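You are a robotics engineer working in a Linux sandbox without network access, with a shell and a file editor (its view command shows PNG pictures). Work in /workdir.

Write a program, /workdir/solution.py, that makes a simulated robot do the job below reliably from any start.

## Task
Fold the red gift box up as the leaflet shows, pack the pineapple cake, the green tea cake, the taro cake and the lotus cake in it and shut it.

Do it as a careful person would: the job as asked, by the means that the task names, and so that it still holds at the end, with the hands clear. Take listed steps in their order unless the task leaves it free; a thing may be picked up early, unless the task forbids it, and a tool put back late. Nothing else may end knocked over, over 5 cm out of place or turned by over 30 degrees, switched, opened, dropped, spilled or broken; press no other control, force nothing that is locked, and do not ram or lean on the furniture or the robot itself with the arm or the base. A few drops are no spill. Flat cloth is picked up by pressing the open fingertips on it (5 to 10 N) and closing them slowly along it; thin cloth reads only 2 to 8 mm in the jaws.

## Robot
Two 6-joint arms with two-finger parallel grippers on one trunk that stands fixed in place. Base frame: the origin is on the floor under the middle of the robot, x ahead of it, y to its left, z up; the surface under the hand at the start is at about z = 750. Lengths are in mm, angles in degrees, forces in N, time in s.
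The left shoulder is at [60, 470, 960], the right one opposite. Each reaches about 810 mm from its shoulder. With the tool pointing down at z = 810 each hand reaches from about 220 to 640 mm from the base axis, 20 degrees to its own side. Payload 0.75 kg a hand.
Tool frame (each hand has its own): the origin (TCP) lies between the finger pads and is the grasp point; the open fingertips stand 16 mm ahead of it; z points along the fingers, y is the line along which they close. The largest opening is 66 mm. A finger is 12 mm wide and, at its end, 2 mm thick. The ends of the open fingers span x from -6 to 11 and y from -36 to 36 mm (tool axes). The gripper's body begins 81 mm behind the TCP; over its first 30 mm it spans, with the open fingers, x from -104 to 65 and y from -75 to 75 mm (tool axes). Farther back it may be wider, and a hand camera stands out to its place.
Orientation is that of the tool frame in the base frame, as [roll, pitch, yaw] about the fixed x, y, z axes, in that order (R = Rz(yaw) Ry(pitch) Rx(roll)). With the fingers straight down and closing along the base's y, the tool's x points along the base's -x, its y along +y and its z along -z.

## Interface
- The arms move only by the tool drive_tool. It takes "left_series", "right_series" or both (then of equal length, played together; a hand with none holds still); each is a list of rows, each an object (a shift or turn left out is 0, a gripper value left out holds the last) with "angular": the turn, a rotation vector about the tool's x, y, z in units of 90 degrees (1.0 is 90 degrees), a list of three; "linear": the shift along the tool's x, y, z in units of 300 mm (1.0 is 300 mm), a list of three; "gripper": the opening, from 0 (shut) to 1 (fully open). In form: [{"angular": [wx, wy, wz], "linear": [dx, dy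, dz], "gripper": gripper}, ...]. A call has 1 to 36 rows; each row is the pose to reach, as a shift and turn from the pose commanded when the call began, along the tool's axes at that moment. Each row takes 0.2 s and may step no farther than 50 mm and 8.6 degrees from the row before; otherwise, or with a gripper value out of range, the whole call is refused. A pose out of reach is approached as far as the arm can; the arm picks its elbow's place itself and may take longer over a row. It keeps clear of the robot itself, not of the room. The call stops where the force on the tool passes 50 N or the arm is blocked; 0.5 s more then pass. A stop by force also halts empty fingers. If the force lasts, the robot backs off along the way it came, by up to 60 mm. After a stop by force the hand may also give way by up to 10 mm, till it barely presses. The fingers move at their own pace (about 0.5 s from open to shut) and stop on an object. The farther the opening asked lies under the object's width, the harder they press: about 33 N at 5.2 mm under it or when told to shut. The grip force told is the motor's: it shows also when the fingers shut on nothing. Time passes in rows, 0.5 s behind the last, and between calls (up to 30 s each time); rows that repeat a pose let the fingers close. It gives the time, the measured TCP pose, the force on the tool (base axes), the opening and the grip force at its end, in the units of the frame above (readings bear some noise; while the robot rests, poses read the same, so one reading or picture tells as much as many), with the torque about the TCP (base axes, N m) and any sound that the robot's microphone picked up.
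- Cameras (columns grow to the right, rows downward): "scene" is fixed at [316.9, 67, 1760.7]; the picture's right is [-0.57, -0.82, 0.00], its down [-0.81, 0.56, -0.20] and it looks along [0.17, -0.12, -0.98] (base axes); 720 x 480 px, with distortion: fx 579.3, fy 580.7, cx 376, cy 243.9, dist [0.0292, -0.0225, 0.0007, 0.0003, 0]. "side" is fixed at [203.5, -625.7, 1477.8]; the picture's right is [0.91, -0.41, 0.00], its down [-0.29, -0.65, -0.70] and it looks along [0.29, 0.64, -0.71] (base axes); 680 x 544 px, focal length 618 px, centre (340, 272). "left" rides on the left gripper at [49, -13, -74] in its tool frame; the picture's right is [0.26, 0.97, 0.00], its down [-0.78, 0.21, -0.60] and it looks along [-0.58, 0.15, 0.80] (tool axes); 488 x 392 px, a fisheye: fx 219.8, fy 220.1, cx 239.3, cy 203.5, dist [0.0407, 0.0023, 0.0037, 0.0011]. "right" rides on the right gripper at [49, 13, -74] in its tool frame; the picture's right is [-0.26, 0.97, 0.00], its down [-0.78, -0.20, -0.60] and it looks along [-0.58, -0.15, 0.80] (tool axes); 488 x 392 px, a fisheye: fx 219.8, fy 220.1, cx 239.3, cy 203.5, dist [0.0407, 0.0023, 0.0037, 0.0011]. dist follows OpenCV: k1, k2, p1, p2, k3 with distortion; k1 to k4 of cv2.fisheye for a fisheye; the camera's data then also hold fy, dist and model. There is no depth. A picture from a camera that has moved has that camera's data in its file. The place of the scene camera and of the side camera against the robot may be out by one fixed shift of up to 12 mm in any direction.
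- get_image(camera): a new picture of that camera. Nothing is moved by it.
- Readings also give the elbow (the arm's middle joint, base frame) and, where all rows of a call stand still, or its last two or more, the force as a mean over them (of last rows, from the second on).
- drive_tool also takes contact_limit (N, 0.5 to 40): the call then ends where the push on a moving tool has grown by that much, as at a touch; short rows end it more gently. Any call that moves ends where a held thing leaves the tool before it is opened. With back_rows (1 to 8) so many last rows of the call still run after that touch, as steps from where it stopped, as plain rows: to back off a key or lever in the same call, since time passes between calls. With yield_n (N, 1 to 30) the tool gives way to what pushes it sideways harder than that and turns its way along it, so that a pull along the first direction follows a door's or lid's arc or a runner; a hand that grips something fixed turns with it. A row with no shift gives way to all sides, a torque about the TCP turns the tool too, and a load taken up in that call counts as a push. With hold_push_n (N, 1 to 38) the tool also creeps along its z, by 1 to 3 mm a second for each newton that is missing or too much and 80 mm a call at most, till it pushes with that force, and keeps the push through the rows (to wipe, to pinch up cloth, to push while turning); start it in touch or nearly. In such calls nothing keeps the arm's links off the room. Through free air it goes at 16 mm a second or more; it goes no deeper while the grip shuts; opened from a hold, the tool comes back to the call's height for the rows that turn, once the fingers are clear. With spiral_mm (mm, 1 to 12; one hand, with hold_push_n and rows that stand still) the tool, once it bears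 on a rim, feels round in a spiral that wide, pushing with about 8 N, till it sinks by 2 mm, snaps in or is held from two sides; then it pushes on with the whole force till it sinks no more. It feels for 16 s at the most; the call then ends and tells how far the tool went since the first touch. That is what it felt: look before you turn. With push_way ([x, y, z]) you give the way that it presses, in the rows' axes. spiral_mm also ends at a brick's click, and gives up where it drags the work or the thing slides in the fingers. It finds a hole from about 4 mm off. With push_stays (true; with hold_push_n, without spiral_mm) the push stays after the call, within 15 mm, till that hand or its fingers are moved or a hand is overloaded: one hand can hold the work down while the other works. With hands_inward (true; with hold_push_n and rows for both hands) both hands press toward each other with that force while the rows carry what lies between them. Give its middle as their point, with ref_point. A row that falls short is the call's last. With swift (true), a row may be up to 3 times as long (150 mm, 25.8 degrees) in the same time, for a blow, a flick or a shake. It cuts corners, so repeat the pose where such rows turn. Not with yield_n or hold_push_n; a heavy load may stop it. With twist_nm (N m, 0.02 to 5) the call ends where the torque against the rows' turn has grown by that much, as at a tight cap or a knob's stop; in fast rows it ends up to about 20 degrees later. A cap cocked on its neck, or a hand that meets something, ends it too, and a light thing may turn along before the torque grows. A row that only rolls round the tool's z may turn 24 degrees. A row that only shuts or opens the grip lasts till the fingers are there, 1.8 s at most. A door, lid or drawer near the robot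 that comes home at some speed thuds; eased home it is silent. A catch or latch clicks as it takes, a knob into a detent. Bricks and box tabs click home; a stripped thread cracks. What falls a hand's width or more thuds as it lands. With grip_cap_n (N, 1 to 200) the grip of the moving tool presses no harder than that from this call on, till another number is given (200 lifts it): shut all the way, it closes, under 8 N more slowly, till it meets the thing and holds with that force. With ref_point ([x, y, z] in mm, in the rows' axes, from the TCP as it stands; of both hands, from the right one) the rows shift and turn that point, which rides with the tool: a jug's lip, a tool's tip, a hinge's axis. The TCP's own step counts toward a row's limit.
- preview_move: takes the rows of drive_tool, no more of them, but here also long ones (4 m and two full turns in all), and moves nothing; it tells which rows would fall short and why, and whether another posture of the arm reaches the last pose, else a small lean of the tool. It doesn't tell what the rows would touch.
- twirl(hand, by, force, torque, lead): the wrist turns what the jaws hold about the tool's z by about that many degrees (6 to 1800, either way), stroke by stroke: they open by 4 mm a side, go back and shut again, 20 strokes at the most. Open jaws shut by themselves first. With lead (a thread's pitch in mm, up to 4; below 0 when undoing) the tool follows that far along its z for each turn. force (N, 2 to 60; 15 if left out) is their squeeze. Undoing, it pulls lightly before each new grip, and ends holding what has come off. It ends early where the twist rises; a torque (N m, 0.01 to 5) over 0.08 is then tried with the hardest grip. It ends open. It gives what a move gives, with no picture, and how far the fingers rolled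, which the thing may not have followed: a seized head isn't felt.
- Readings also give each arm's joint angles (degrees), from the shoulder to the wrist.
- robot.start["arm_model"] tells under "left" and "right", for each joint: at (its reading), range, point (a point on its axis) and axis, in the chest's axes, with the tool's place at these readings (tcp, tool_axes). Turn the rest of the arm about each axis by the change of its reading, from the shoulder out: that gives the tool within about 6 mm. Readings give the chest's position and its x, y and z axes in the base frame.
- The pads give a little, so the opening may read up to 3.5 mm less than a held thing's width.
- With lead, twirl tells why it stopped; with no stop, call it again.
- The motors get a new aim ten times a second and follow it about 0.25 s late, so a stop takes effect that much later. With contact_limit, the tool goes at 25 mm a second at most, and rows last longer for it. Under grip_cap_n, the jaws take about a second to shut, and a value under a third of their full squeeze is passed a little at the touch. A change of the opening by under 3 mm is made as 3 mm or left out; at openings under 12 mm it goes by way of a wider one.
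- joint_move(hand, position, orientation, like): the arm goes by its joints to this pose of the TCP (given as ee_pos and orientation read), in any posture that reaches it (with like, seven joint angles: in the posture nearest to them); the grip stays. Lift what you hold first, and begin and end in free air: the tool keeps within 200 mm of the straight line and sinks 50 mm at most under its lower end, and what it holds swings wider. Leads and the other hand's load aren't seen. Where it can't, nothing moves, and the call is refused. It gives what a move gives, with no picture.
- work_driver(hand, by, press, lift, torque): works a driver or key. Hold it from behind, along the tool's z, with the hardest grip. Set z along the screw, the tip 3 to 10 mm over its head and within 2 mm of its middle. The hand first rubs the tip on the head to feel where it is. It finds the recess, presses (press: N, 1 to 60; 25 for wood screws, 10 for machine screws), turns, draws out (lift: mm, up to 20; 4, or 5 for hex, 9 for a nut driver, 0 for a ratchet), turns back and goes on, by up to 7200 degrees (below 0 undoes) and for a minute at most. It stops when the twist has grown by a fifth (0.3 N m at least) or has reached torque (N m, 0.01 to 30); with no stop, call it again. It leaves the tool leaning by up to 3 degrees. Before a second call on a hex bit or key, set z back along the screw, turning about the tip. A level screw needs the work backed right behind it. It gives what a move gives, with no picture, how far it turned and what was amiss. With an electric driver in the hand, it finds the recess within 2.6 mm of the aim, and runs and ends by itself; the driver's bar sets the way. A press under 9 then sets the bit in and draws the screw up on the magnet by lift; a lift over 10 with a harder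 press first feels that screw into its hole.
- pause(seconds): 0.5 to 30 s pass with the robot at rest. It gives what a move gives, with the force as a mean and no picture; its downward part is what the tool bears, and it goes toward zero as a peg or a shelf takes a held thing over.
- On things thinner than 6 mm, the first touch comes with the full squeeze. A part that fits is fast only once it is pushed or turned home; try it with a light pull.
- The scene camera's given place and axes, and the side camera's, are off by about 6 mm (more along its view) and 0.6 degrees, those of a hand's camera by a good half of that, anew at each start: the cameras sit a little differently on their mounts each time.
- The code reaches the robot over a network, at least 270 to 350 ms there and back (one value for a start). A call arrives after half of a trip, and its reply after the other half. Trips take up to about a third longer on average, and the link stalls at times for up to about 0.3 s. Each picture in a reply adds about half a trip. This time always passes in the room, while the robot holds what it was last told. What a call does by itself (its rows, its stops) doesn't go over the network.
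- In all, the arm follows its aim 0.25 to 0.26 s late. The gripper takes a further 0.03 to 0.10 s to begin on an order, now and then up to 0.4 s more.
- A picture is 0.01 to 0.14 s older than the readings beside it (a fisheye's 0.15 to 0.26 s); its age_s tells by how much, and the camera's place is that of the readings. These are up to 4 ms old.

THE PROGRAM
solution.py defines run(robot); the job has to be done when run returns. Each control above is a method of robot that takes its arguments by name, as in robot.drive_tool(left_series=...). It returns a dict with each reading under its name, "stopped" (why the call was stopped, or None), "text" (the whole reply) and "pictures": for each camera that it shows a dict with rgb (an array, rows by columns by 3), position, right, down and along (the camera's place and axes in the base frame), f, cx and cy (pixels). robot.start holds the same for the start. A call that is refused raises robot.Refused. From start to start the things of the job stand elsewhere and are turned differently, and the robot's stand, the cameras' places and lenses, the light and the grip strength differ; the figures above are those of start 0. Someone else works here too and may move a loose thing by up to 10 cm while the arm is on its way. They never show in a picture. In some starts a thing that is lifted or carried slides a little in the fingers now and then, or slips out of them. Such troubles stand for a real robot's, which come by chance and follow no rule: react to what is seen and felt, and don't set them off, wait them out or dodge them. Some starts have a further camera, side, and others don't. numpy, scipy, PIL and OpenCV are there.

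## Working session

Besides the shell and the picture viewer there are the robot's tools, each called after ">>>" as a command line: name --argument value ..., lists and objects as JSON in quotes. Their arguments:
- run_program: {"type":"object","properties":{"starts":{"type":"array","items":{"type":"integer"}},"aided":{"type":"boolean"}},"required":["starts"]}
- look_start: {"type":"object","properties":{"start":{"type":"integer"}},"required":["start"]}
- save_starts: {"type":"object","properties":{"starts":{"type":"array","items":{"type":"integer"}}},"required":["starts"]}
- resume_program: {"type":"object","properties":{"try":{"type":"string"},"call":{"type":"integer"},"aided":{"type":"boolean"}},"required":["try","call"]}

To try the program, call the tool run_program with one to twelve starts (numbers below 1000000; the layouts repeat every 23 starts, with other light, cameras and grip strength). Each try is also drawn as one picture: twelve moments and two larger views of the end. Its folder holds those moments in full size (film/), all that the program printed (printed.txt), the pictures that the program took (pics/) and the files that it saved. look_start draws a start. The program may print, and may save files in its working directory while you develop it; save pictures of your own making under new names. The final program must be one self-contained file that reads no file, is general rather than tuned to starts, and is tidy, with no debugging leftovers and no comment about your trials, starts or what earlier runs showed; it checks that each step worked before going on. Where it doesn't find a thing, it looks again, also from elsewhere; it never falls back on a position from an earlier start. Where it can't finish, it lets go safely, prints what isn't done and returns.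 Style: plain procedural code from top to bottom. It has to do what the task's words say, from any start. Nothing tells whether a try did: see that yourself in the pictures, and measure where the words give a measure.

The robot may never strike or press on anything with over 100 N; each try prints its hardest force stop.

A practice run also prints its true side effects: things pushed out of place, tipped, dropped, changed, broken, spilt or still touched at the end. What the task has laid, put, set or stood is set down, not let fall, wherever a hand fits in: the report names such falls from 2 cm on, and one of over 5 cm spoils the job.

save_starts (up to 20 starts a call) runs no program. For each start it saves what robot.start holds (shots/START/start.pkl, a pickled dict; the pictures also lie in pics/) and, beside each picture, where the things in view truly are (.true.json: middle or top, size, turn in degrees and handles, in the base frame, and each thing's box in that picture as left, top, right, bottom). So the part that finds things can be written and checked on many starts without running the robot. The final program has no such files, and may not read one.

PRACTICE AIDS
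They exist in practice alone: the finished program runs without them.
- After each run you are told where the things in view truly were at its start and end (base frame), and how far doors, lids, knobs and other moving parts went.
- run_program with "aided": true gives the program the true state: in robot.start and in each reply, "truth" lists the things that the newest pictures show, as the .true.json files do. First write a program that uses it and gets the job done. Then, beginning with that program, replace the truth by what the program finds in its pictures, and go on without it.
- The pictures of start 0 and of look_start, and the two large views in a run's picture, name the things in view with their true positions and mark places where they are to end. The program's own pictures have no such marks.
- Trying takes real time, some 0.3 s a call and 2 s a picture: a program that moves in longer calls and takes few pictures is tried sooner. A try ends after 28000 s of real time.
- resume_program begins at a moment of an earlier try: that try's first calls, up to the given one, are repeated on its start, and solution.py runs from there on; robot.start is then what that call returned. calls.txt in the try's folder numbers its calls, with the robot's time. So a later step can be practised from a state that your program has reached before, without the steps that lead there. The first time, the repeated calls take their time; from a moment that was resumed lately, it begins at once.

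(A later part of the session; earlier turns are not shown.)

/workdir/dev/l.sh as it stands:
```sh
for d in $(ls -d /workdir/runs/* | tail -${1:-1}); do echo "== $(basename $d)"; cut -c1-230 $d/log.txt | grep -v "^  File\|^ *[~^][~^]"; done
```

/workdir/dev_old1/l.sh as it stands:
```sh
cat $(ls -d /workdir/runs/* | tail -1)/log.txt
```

>>> resume_program --try "067_start13" --call 297 --aided true

```text
start 13: the program ran to its end; ended at 673 s after 43 calls; force stops 0; side effects: gift box right side is still touched; gift box right roll is still touched; gift box right inner is still touched; picture: runs/076_start13/film.png
truly, at the start (base frame, mm): red gift box middle [399.0, -41.0, 743.0], turned 28.0 degrees; pineapple cake middle [561.0, 215.0, 753.0], turned -177.0 degrees; red gift box inside top [397.0, -38.0, 745.0], turned 28.0 degrees; green tea cake middle [367.0, 319.0, 753.0], turned -52.0 degrees; taro cake middle [366.0, -259.0, 753.0], turned -147.0 degrees; lotus cake middle [503.0, -405.0, 753.0], turned -41.0 degrees; red gift box left front ear middle [340.0, -161.0, 743.0], turned to -0.0 degrees (shut 90.0, open 0.0); red gift box front wall middle [436.0, -112.0, 743.0], turned to 0.0 degrees (shut 90.0, open 0.0); red gift box left outer wall middle [297.0, -94.0, 743.0], turned to -0.0 degrees (shut 90.0, open 0.0); red gift box lid middle [326.0, 100.0, 743.0], turned to -0.0 degrees (shut 90.0, open 0.0); red gift box tuck flap middle [291.0, 167.0, 743.0], turned to -0.0 degrees (shut 90.0, open 0.0); red gift box left wall top middle [271.0, -108.0, 743.0], turned to 0.0 degrees (shut 90.0, open 0.0); red gift box left inner wall middle [245.0, -122.0, 743.0], turned to 0.0 degrees (shut 90.0, open 0.0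); red gift box right lid wing middle [410.0, 146.0, 743.0], turned to 0.0 degrees (shut 90.0, open 0.0); red gift box back wall middle [362.0, 30.0, 743.0], turned to -0.0 degrees (shut 90.0, open 0.0); red gift box left lid wing middle [240.0, 57.0, 743.0], turned to 0.0 degrees (shut 90.0, open 0.0)
truly, at the end (base frame, mm): red gift box middle [411.0, 47.0, 743.0], turned 88.0 degrees; pineapple cake middle [338.0, 441.0, 753.0], turned -177.0 degrees; red gift box inside top [407.0, 47.0, 745.0], turned 88.0 degrees; green tea cake middle [367.0, 319.0, 753.0], turned -52.0 degrees; taro cake middle [345.0, -301.0, 753.0], turned -147.0 degrees; lotus cake middle [503.0, -405.0, 753.0], turned -41.0 degrees; red gift box right inner wall middle [413.0, 128.0, 773.0], turned to 117.6 degrees (shut 90.0, open 0.0); red gift box right outer wall middle [414.0, 135.0, 770.0], turned to 90.5 degrees (shut 90.0, open 0.0); red gift box right wall top middle [414.0, 131.0, 798.0], turned to 62.0 degrees (shut 90.0, open 0.0); red gift box right back ear middle [379.0, 133.0, 771.0], turned to 90.0 degrees (shut 90.0, open 0.0); red gift box right front ear middle [447.0, 130.0, 771.0], turned to 90.0 degrees (shut 90.0, open 0.0); red gift box back wall middle [353.0, 49.0, 769.0], turned to 81.4 degrees (shut 90.0, open 0.0); red gift box front wall middle [468.0, 44.0, 769.0], turned to 83.2 degrees (shut 90.0, open 0.0); red gift box right lid wing middle [309.0, 146.0, 828.0], turned to 1.2 degrees (shut 90.0, open 0.0); red gift box lid middle [306.0, 50.0, 827.0], turned to -45.0 degrees (shut 90.0, open 0.0); red gift box left front ear middle [441.0, -44.0, 771.0], turned to 78.3 degrees (shut 90.0, open 0.0)
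truly, parts that move: red gift box left front ear turns from 90 (shut) to 0 (open) degrees: -0 at the start, -0 to 100.5 on the way, 78.3 at the end; red gift box front wall turns from 90 (shut) to 0 (open) degrees: 0 at the start, 0 to 83.2 on the way, 83.2 at the end; red gift box left outer wall turns from 90 (shut) to 0 (open) degrees: -0 at the start, -0 to 0.8 on the way, -0 at the end; red gift box lid turns from 90 (shut) to 0 (open) degrees: -0 at the start, -45 to -0 on the way, -45 at the end; red gift box tuck flap turns from 90 (shut) to 0 (open) degrees: -0 at the start, -0 to -0 on the way, -0 at the end; red gift box left wall top turns from 90 (shut) to 0 (open) degrees: 0 at the start, 0 to 0.5 on the way, 0.5 at the end; red gift box left inner wall turns from 90 (shut) to 0 (open) degrees: 0 at the start, 0 to 0 on the way, -0 at the end; red gift box right lid wing turns from 90 (shut) to 0 (open) degrees: 0 at the start, 0 to 1.2 on the way, 1.2 at the end
```

```bash
cd /workdir/dev; ./l.sh 1 | sed 's/aim \[[^]]*\]//'| cut -c1-150
```

```text
== 076_start13
    r at [-84.8   0.2  14. ]  F [ 2.8 -2.6  0.9] w 0.8
#0 both: back=75 bear-=85 fear-=91 front=81 lid=-45 | box 409 2 743 89 t0
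    r at [-83.7   0.5  12.7]  F [-2.4  3.3 25.2] w 0.8
#1 both:  | box 410 2 743 88 t0
    r at [-82.5   0.5  12.9]  F [-4.1  4.5 22.5] w 0.8
#2 both: bear+=86 bear-=87 fear-=94 | box 410 2 743 88 t0
CHECKPOINT held call 312
#3 sq: bear+=90 bear-=93 fear+=90 fear-=100 front=83 inner+=123 outer+=90 top+=35 | box 411 2 743 88 t0
CHECKPOINT sq call 322
#4 near: back=80 fear-=78 inner+=121 top+=58 | box 410 44 745 88 t1
    l at [86.6  1.  23.3]  F [ 9.3  7.6 18. ] w 10.4
#5 t: inner+=120 top+=60 | box 410 47 743 88 t0
    l at [88.1  0.8 22.6]  F [ 9.5  8.2 18.5] w 13.9
#6 t:  | box 410 47 743 88 t0
    l at [89.5  0.8 21.9]  F [10.2  8.2 17. ] w 17.7
#7 t:  | box 410 47 743 88 t0
    l at [91.   1.  21.2]  F [11.4  9.7 18.5] w 22.0
#8 t:  | box 410 47 743 88 t0
    l at [92.4  0.7 20.2]  F [12.7 12.  18.1] w 27.0
#9 t: inner+=118 top+=62 | box 411 47 743 88 t0
CHECKPOINT end call 340
```

```bash
cd /workdir; ls dev; wc dev/{k,b,m,c,v,t,s,p,l,z,dbg}.py
```

```text
an1.py
an10.py
an2.py
an3.py
an4.py
an5.py
an6.py
an7.py
an8.py
an9.py
b.py
c.py
common.py
dbg.py
e1.py
e10.py
e11.py
e11_side_ok.py
e12.py
e13.py
e14.py
e15.py
e16.py
e17.py
e18.py
e19.py
e2.py
e20.py
e21.py
e3.py
e4.py
e5.py
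e6.py
e7.py
e8.py
e9.py
ed.py
geo.py
k.py
l.py
l.sh
l_v1.py
l_v2.py
m.py
mk.sh
mock.py
mont.py
p.py
pk.sh
ref.npy
s.py
s.sh
s_v1.py
s_y3.py
t.py
t_v1.py
v.py
z.py
  117   557  3512 dev/k.py
  122   873  5966 dev/b.py
  201  1182  9481 dev/m.py
  136   838  6654 dev/c.py
   83   556  4443 dev/v.py
  167  1231  8600 dev/t.py
  249  1667 11357 dev/s.py
  205  1498 10693 dev/p.py
  107   608  4642 dev/l.py
  200   739  6529 dev/z.py
   99   440  6249 dev/dbg.py
 1686 10189 78126 total
```

```bash
cd /workdir/dev; cat s.py; cat z.py
```

```text
# ---------------------------------------------------------------- folding

def other(hand):
    return HANDS[hand == "left"]


def go(hand, T, grip=None):
    """Swing the hand through the air to a pose."""
    send({hand: swing(hand, joints_for(hand, T), grip)})


def hold(hand, u, v, tilt=25):
    """Press the card onto the table with the shut fingertips."""
    T = leaning(hand, apply(STATE["box"], [u, v, CARD + 1.5]), tilt)
    if T is None:
        raise Trouble("the box is out of reach")
    go(hand, shift(0, 0, 80) @ T, 0)
    send({hand: route(hand, [shift(0, 0, 10) @ T]) + route(hand, [T], 25) + route(hand, [T], force=-18 * UP)})


def let_go(hand, height=80):
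    send({hand: route(hand, [ARM[hand]["aim"]]) + route(hand, [shift(0, 0, height) @ ARM[hand]["aim"]])})


def crease(name, along=0.0):
    """Frame on the table under a crease of the flat blank, with x toward the flap's free edge."""
    _, axis, sense, at, _ = PANELS[name]
    return STATE["box"] @ (level(at, along, 0, np.pi * (sense > 0)) if axis else level(along, at, 0, sense * np.pi / 2))


def beside(frame, x, z, tilt, grip=0):
    """The hand, leaning away from a crease by tilt, with the inner edge of its lower fingertip at x, z."""
    T = frame @ shift(x, 0, z) @ turn(1, np.radians(tilt)) @ shift(-grip / 2, 0, 0)
    return T @ pose(axes(-UP, [0, -np.sign(frame[0, 1]), 0]), np.zeros(3))


def pry(hand, frame, length, angle):
    """Lift a flap that lies flat: a fingertip presses on its cut edge and carries that round the crease."""
    out = frame[:3, 0]
    go(hand, beside(frame, length + 3, 60, 14, 66), 66)
    move(hand, beside(frame, length + 3, 8, 14, 66))
    settle(hand)
    rows = route(hand, [beside(frame, length + 3, -1.5, 14, 66)], 20, force=-3 * UP)
    rows += rows[-1:] + route(hand, [beside(frame, length, -1.5, 14, 66)], force=-11 * out - 3 * UP)
    rows += route(hand, [beside(frame, length - 2, 3, 14, 66)], 3.5, force=-11 * out - 2 * UP)
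    for a in np.radians(angle) * np.array([0.1, 0.2, 0.33, 0.46, 0.6, 0.74, 0.88, 1, 1]):
        T = beside(frame, length * np.cos(a), length * np.sin(a), 14, 66)
        push = -10 * (np.cos(a) * out + np.sin(a) * UP) + 200 / length * (np.cos(a) * UP - np.sin(a) * out)
        rows.append((command_for(hand, T, push), 66))
    send({hand: rows})
    move(hand, beside(frame, (length + 15) * np.cos(a), (length + 15) * np.sin(a), 14, 66))


def push_over(hand, frame, length, angle, tilt=14):
    """Where the shut fingertips keep a flap at an angle: under its edge at first, then on its face."""
    a, t = np.radians(angle), np.radians(tilt)
    under = np.clip((90 - tilt - angle) / 20, 0, 1)
    x, z = np.array([np.cos(a), np.sin(a)]) * (length - 9 * (1 - under)) + 3 * np.array([np.sin(a), -0.6 * np.cos(a)])
    return beside(frame, x - 9 * under * np.sin(t) + 3 * under, z + CARD / 2 - 9 * under * np.cos(t), tilt)


def pinching(name, point, way, **folds):
    """The fingertips on either face of a panel at a point of it, having come from its edge along way."""
    T = STATE["box"] @ panel_frames({**STATE["folds"], **folds})[name] @ shift(*point, CARD / 2)
    z = T[:3, :2] @ way
    x = np.cross(T[:3, 2], z)
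    return pose(axes(z, -x * np.sign(x[0])), T[:3, 3])


def press_back_wall(hand, angle):
    """Work the back wall up and over to an angle, with the lid as its lever."""
    def at(back, slope):
        return pinching("lid", (0, 183), (0, -1), back=back, lid=slope - back)

    back = STATE["folds"]["back"]
    slope = back + STATE["folds"]["lid"]
    T = at(back, max(slope, 38))
    go(hand, shift(0, 0, 60) @ T @ shift(0, 0, -125), 66)
    move(hand, T @ shift(0, 0, -110), T)
    move(hand, grip=0)
    path = [(back, max(slope, 38))] + [step for step in ((45, 55), (70, 55), (120, 48), (170, 62)) if back < step[0]]
    angles = np.linspace(back, angle, 2 + int((angle - back) / 8))
    rows = []
    for a in angles:
        push = np.interp(a, [0, 60, 140, 170], [2, 7, 8, 13]) * (np.cos(np.radians(a)) * UP - np.sin(np.radians(a)) * STATE["box"][:3, 1])
        rows.append((command_for(hand, at(a, np.interp(a, *zip(*path))), push), 0))
    send({hand: rows + rows[-1:]})
    move(hand, *[at(a, np.interp(a, [90, 170], [40, 62])) for a in np.linspace(angle, 90, 8)])
    move(hand, grip=66)
    move(hand, ARM[hand]["aim"] @ shift(0, 0, -110))


def press_front_wall(hand, angle):
    """Push the front wall, which is off the table already, up and over to an angle."""
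    frame = crease("front", 28 * np.sign(STATE["box"][0, 0]))
    start = STATE["folds"]["front"] - 3
    T = push_over(hand, frame, 53, start, 30)
    go(hand, shift(*(20 * frame[:3, 0] + 60 * UP)) @ T, 0)
    move(hand, shift(*(15 * frame[:3, 0])) @ T)
    rows = []
    for a in np.linspace(start, angle, 2 + int((angle - start) / 8)):
        push = np.interp(a, [30, 140, 170], [2, 4, 9]) * (np.cos(np.radians(a)) * UP - np.sin(np.radians(a)) * frame[:3, 0])
        rows.append((command_for(hand, push_over(hand, frame, 53, a, 30), push), 0))
    send({hand: rows + rows[-1:]})
    move(hand, *[push_over(hand, frame, 53, a, 30) for a in np.linspace(angle, 70, 8)])
    let_go(hand)


def turn_box(hand, goal):
    """Take the box by its front wall and slide it round on the table to a pose."""
    start = STATE["box"]
    angle = untwist(inv(start) @ goal)[5]
    path = [shift(*(t * (goal - start)[:3, 3])) @ start @ turn(2, t * angle) for t in np.linspace(0, 1, 13)]
    wall = panel_frames(STATE["folds"])["front"]
    choices = []
    for u in (0, -30, 30):
        for slant in (0, -0.25, 0.25, -0.5, 0.5):
            for flip in (1, -1):
                grasp = wall @ pose(axes([slant, 1, 0], [flip, 0, 0]), [u, -74, CARD / 2])
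                if all(reachable(hand, T @ grasp @ shift(0, 0, z)) for T in path for z in (3, -50)):
                    roll = max(abs(joints_for(hand, T @ grasp)[5]) for T in path)
                    choices.append((abs(u) / 60 + abs(slant) + roll, grasp))
    if not choices:
        raise Trouble("the box can't be turned from here")
    grasp = min(choices, key=lambda choice: choice[0])[1]
    go(hand, start @ grasp @ shift(0, 0, -70), 30)
    move(hand, start @ grasp)
    move(hand, grip=0)
    move(hand, *[shift(0, 0, 1) @ T @ grasp for T in path], speed=80)
    settle(hand, 2)
    move(hand, grip=30)
    move(hand, goal @ grasp @ shift(0, 0, -70))
    STATE["box"] = goal


def fold_ear(hand, name):
    """Sweep an ear of a standing wall inward with the fingertips, far enough that it stays square."""
    s, end = -PANELS[name][2], 1 if name[0] == "b" else -1
    toward = -STATE["box"][0, :3]

    def at(angle, radius=38):
        F = panel_frames({**STATE["folds"], name: angle})[name]
        p = apply(F, [s * (85 + radius), end * 69, -np.interp(angle, [0, 90], [8, 4])])
        lean = [-s * np.interp(angle, [30, 130], [0.8, 0.5]), end * np.interp(angle, [70, 150], [0, 0.35]), -1]
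        return tool([p[0], p[1], 14], lean, toward), STATE["box"][:3, :3] @ F[:3, 2]

    start = STATE["folds"][name] - 25
    go(hand, at(start, 65)[0] @ shift(0, 0, -90), 0)
    move(hand, at(start, 65)[0], at(start)[0])
    rows = []
    for angle in np.linspace(start, 152, 24):
        T, push = at(angle)
        rows.append((command_for(hand, T, 2 * push), 0))
    send({hand: rows})
    move(hand, at(140)[0], at(120)[0], at(100)[0], shift(0, 0, 70) @ at(90)[0])
    STATE["folds"][name] = 88


def roll(hand, n, keys):
    """Lead the inner fingertip over the inner wall: fold angles, place on it, tilt, opening and forces."""
    s = -PANELS["outer" + n][2]
    frame = crease("outer" + n)
    rows = []
    for A, B in zip(keys, keys[1:]):
        for outer, top, inner, radius, off, tilt, grip, push, drag in np.linspace(A, B, 7)[1:]:
            F = panel_frames({"outer" + n: outer, "top" + n: top, "inner" + n: inner})["inner" + n]
            x, _, z = apply(inv(frame) @ STATE["box"] @ F, [s * (148 + radius), 0, -off])
            rows.append((command_for(hand, beside(frame, x, z, tilt, -grip), (STATE["box"] @ F)[:3, :3] @ [s * drag, 0, push]), grip))
    send({hand: rows})


def roll_side(hand, n):
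    """Push a side wall up, roll its inner wall over the ears, and squeeze the two together."""
    frame = crease("outer" + n)
    outer, top, inner = (STATE["folds"].get(name + n, 0) for name in ("outer", "top", "inner"))
    go(hand, beside(frame, 125, 80, 35), 0)
    move(hand, beside(frame, 125, 18, 35))
    roll(hand, n, [[outer, top, inner, 45, 6, 35, 0, 0, 0],
                   [outer, top, inner, 45, 6, 35, 0, 0, 0],
                   [40, 10, inner + 15, 40, 2, 28, 25, 2, 0],
                   [88, 12, inner + 25, 38, 2, 20, 60, 2, 0],
                   [88, 15, 80, 38, 2, 15, 54, 2, 0],
                   [90, 20, 110, 40, 1, 10, 42, 2, 0],
                   [90, 40, 120, 40, 0, 5, 24, 2, 2],
                   [90, 55, 120, 40, 0, 0, 12, 0, 2]])
    move(hand, grip=0)


def latch_side(hand, n):
    """Draw the box near by its squeezed side wall, and tip that inward till its top comes down and the tabs click."""
    near = shift(0, 45 * SIDE[hand] - STATE["box"][1, 3], 0)
    STATE["box"] = near @ STATE["box"]
    T, corner = near @ tip_pose(hand), crease("outer" + n) @ shift(0, 0, 54)
    move(hand, T, speed=60)
    for a in np.radians(range(10, 41, 5)):
        tipped, clicked = corner @ turn(1, -a) @ shift(-22 * np.sin(a), 0, 0) @ inv(corner) @ T, bool(STATE["heard"])
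        if reachable(hand, tipped):
            move(hand, tipped, speed=20, force=-14 * UP)
        if clicked:
            break
    move(hand, grip=40)
    move(hand, T)
    release(hand, 60)


def press_tops():
    """Press the tops of both side walls home."""
    poses = {hand: leaning(hand, apply(STATE["box"], [82 * SIDE[hand], 0, 57]), 15) for hand in HANDS}
    send({hand: swing(hand, joints_for(hand, shift(0, 0, 25) @ T), 0) for hand, T in poses.items()})
    for hand in HANDS:
        settle(hand)
    send({hand: route(hand, [T], 30) + route(hand, [T], force=-12 * UP) + 3 * route(hand, [T], force=-26 * UP)[-1:] for hand, T in poses.items()})
    send({hand: route(hand, [T]) + route(hand, [shift(0, 0, 40) @ T]) for hand, T in poses.items()})


def bring(hand, goal):
    """Take the finished tray by the side wall next to the hand, and slide it to a pose."""
    grasp = pose(axes(-UP, [0, 1, 0]), [85 * SIDE[hand], 0, 32])
    go(hand, STATE["box"] @ grasp @ shift(0, 0, -60), 34)
    move(hand, STATE["box"] @ grasp)
    move(hand, grip=0)
    move(hand, shift(0, 0, 1) @ goal @ grasp, speed=70)
    settle(hand, 2)
    release(hand, 34)
    STATE["box"] = goal


def square_wall(hand, ear):
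    """Draw the front or back wall upright by one of its ears, and hold it there."""
    wall, s = PANELS[ear][0], -PANELS[ear][2]
    end = PANELS[wall][2]
    upright = tool([s * 85, end * 22, 24], [0, 0, -1], -STATE["box"][0, :3])

    def at(angle):
        return STATE["box"] @ panel_frames({wall: angle - 90})[wall] @ inv(STATE["box"]) @ upright

    start = STATE["folds"][wall]
    go(hand, at(start) @ shift(0, 0, -60), 30)
    move(hand, at(start))
    settle(hand)
    move(hand, grip=0)
    move(hand, at(start / 2 + 45), at(90), speed=25, force=-3 * UP)


def release(hand, grip=30):
    move(hand, grip=grip)
    move(hand, ARM[hand]["aim"] @ shift(0, 0, -65), grip_cap_n=200)


# ---------------------------------------------------------------- the job

def attempt(step, *args):
    """Do a step; where it goes wrong, let go and say so."""
    try:
        step(*args)
        return True
    except (Trouble, STATE["robot"].Refused) as why:
        print("%s: %s" % (step.__name__, why))
        recover()
        return False


def find_blank():
    for _ in range(3):
        STATE["box"] = max((search_blank(snap(name), 750) for name in STATE["fixed"]), key=lambda found: found[0])[1]
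        STATE.update(views=[], places=[])
        good = survey(LOOKS)
        if min(good[hand] for hand in HANDS) >= 4:
            return
    raise Trouble("the flat box isn't found")


def clear_bench():
    """Choose the place to work at, and set the cakes that lie in the way aside."""
    find_table(find_cakes(TINTS))
    x = next(x for x in range(int(np.clip((STATE["box"] @ MIDDLE)[0, 3] - 25, 362, 405)), 600, 5) if on_table((x, 0), 65))
    lid = np.sign(STATE["box"][1, 1])
    STATE["bench"] = level(x, -30 * lid, STATE["box"][2, 3], np.pi * (lid < 0))
    for _ in range(10):
        names = [name for name, (top, _) in STATE["cakes"].items() if in_the_way(top[:2, 3])]
        if not names:
            return
        name = min(names, key=lambda name: STATE["cakes"][name][0][0, 3])
        if not attempt(park, name):
            find_cakes([name])
    raise Trouble("the cakes can't be moved out of the way")


def away(goal):
    """How far the box is from a pose."""
    return np.linalg.norm(untwist(inv(goal) @ STATE["box"]) * [1, 1, 1, 200, 200, 200])


def place_blank():
    """Drag the blank to the bench; where the fingertips slip on it, push it by its edge."""
    step, fallback = drag_blank, push_blank
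    for _ in range(16):
        before = STATE["box"]
        if away(STATE["bench"]) < 34:
            return
        done = attempt(step, STATE["bench"])
        expected = away(before)
        look()
        if not done or away(before) < 0.35 * expected:
            step, fallback = fallback, step
    raise Trouble("the flat box doesn't slide into place")


def work_front(hand, s):
    hold(other(hand), 28 * s, 30, 40)
    if STATE["folds"].get("front", 0) < 15:
        pry(hand, crease("front", 28 * s), 53, 65)
        let_go(hand, 40)
    else:
        press_front_wall(hand, 170)
    let_go(other(hand))


def work_back(hand, s):
    if STATE["folds"].get("back", 0) + STATE["folds"].get("lid", 0) < 17:
        hold(other(hand), 0, -12, 15)
        pry(hand, crease("lid"), 151, 70)
        let_go(hand, 40)
    else:
        hold(other(hand), 40 * s, -14, 15)
        press_back_wall(hand, 172)
    let_go(other(hand))


def raise_walls():
    s = np.sign(STATE["box"][1, 1])
    behind, before = HANDS[::int(s)]
    for _ in range(5):
        attempt(work_front, before, s)
        look("front", "fear+", "fear-")
        if STATE["folds"]["front"] > 65:
            break
    else:
        raise Trouble("the front wall doesn't stay up")
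    for _ in range(5):
        attempt(work_back, behind, s)
        look("back lid", "tuck", "bear+", "bear-")
        if STATE["folds"]["back"] > 62:
            break
    else:
        raise Trouble("the back wall doesn't stay up")
    goal = level(max(410, STATE["bench"][0, 3]), 0, STATE["box"][2, 3], np.pi / 2)
    for _ in range(3):
        attempt(turn_box, before, goal)
        look()
        if away(goal) < 30:
            return
    raise Trouble("the box doesn't turn")


def work_ears(hand, names):
    hold(other(hand), -32 * SIDE[hand], 0)
    for name in names:
        fold_ear(hand, name)
    let_go(other(hand))


def fold_ears(hand, n):
    for _ in range(4):
        names = [name for name in ("fear" + n, "bear" + n) if STATE["folds"][name] < 70]
        if not names:
            return
        attempt(work_ears, hand, names)
        look("front", "back", *names)
    raise Trouble("the ears don't stay in")


def work_side(hand, n):
    far = "+-"[n == "+"]
    if STATE["folds"].get("inner" + n, 0) < 15:
        hold(other(hand), -32 * SIDE[hand], 0)
        pry(hand, crease("inner" + n) @ shift(-3, 0, 0), 54.2, 65)
        let_go(hand, 40)
        let_go(other(hand))
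        return
    if STATE["folds"].get("outer" + far, 0) > 80:
        hold(other(hand), -25 * SIDE[hand], 0, 20)
        roll_side(hand, n)
        let_go(other(hand))
    else:
        square_wall(other(hand), "fear" + far)
        release(other(hand))
        square_wall(other(hand), "bear" + far)
        move(other(hand), force=-12 * UP)
        roll_side(hand, n)
        release(other(hand))
    send({other(hand): swing(other(hand), watching(other(hand)), 66)})
    latch_side(hand, n)
    if STATE["heard"]:
        STATE["folds"].update({"outer" + n: 90, "top" + n: 90, "inner" + n: 90, "fear" + n: 90, "bear" + n: 90})


def fold_side(hand, n):
    for _ in range(4):
        STATE["heard"] = []
        attempt(work_side, hand, n)
        look("outer%s inner%s" % (n, n), "front", "back")
        if STATE["heard"] and STATE["folds"]["outer" + n] > 80:
            STATE["folds"].update({name + n: 90 for name in ("outer", "top", "inner", "fear", "bear")})
            return
    raise Trouble("a side wall doesn't click in")


def pack_cakes():
    names = sorted(TINTS, key=lambda name: STATE["cakes"][name][0][1, 3])
    for name, (u, v) in zip(names, ((-30, -17), (-30, 25), (30, -17), (30, 25))):
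        for _ in range(4):
            if attempt(pack, name, u, v):
                break
            find_cakes([name])
        else:
            raise Trouble("the %s cake isn't packed" % name)
        look()


def fold_flaps():
    goal = level(max(430, STATE["bench"][0, 3]), 25, STATE["box"][2, 3], np.pi / 2)
    for _ in range(10):
        folds = STATE["folds"]
        wings = [(hand, name) for hand, name in zip(HANDS, ("wing+", "wing-")) if folds.get(name, 0) < 72]
        if away(goal) > 25:
            attempt(bring, "left", goal)
            look()
        elif wings and folds["tuck"] < 25:
            attempt(work_wing, *wings[0])
            look("lid", wings[0][1])
        elif folds["tuck"] < 35:
            attempt(work_tuck)
            look("lid tuck")
        else:
            return
    raise Trouble("the lid's flaps don't stay folded")


def shut_lid():
    for _ in range(4):
        fold_flaps()
        pressed = attempt(work_lid)
        look("lid tuck")
        if pressed and STATE["folds"]["lid"] > 78:
            return
    raise Trouble("the lid doesn't stay shut")
```

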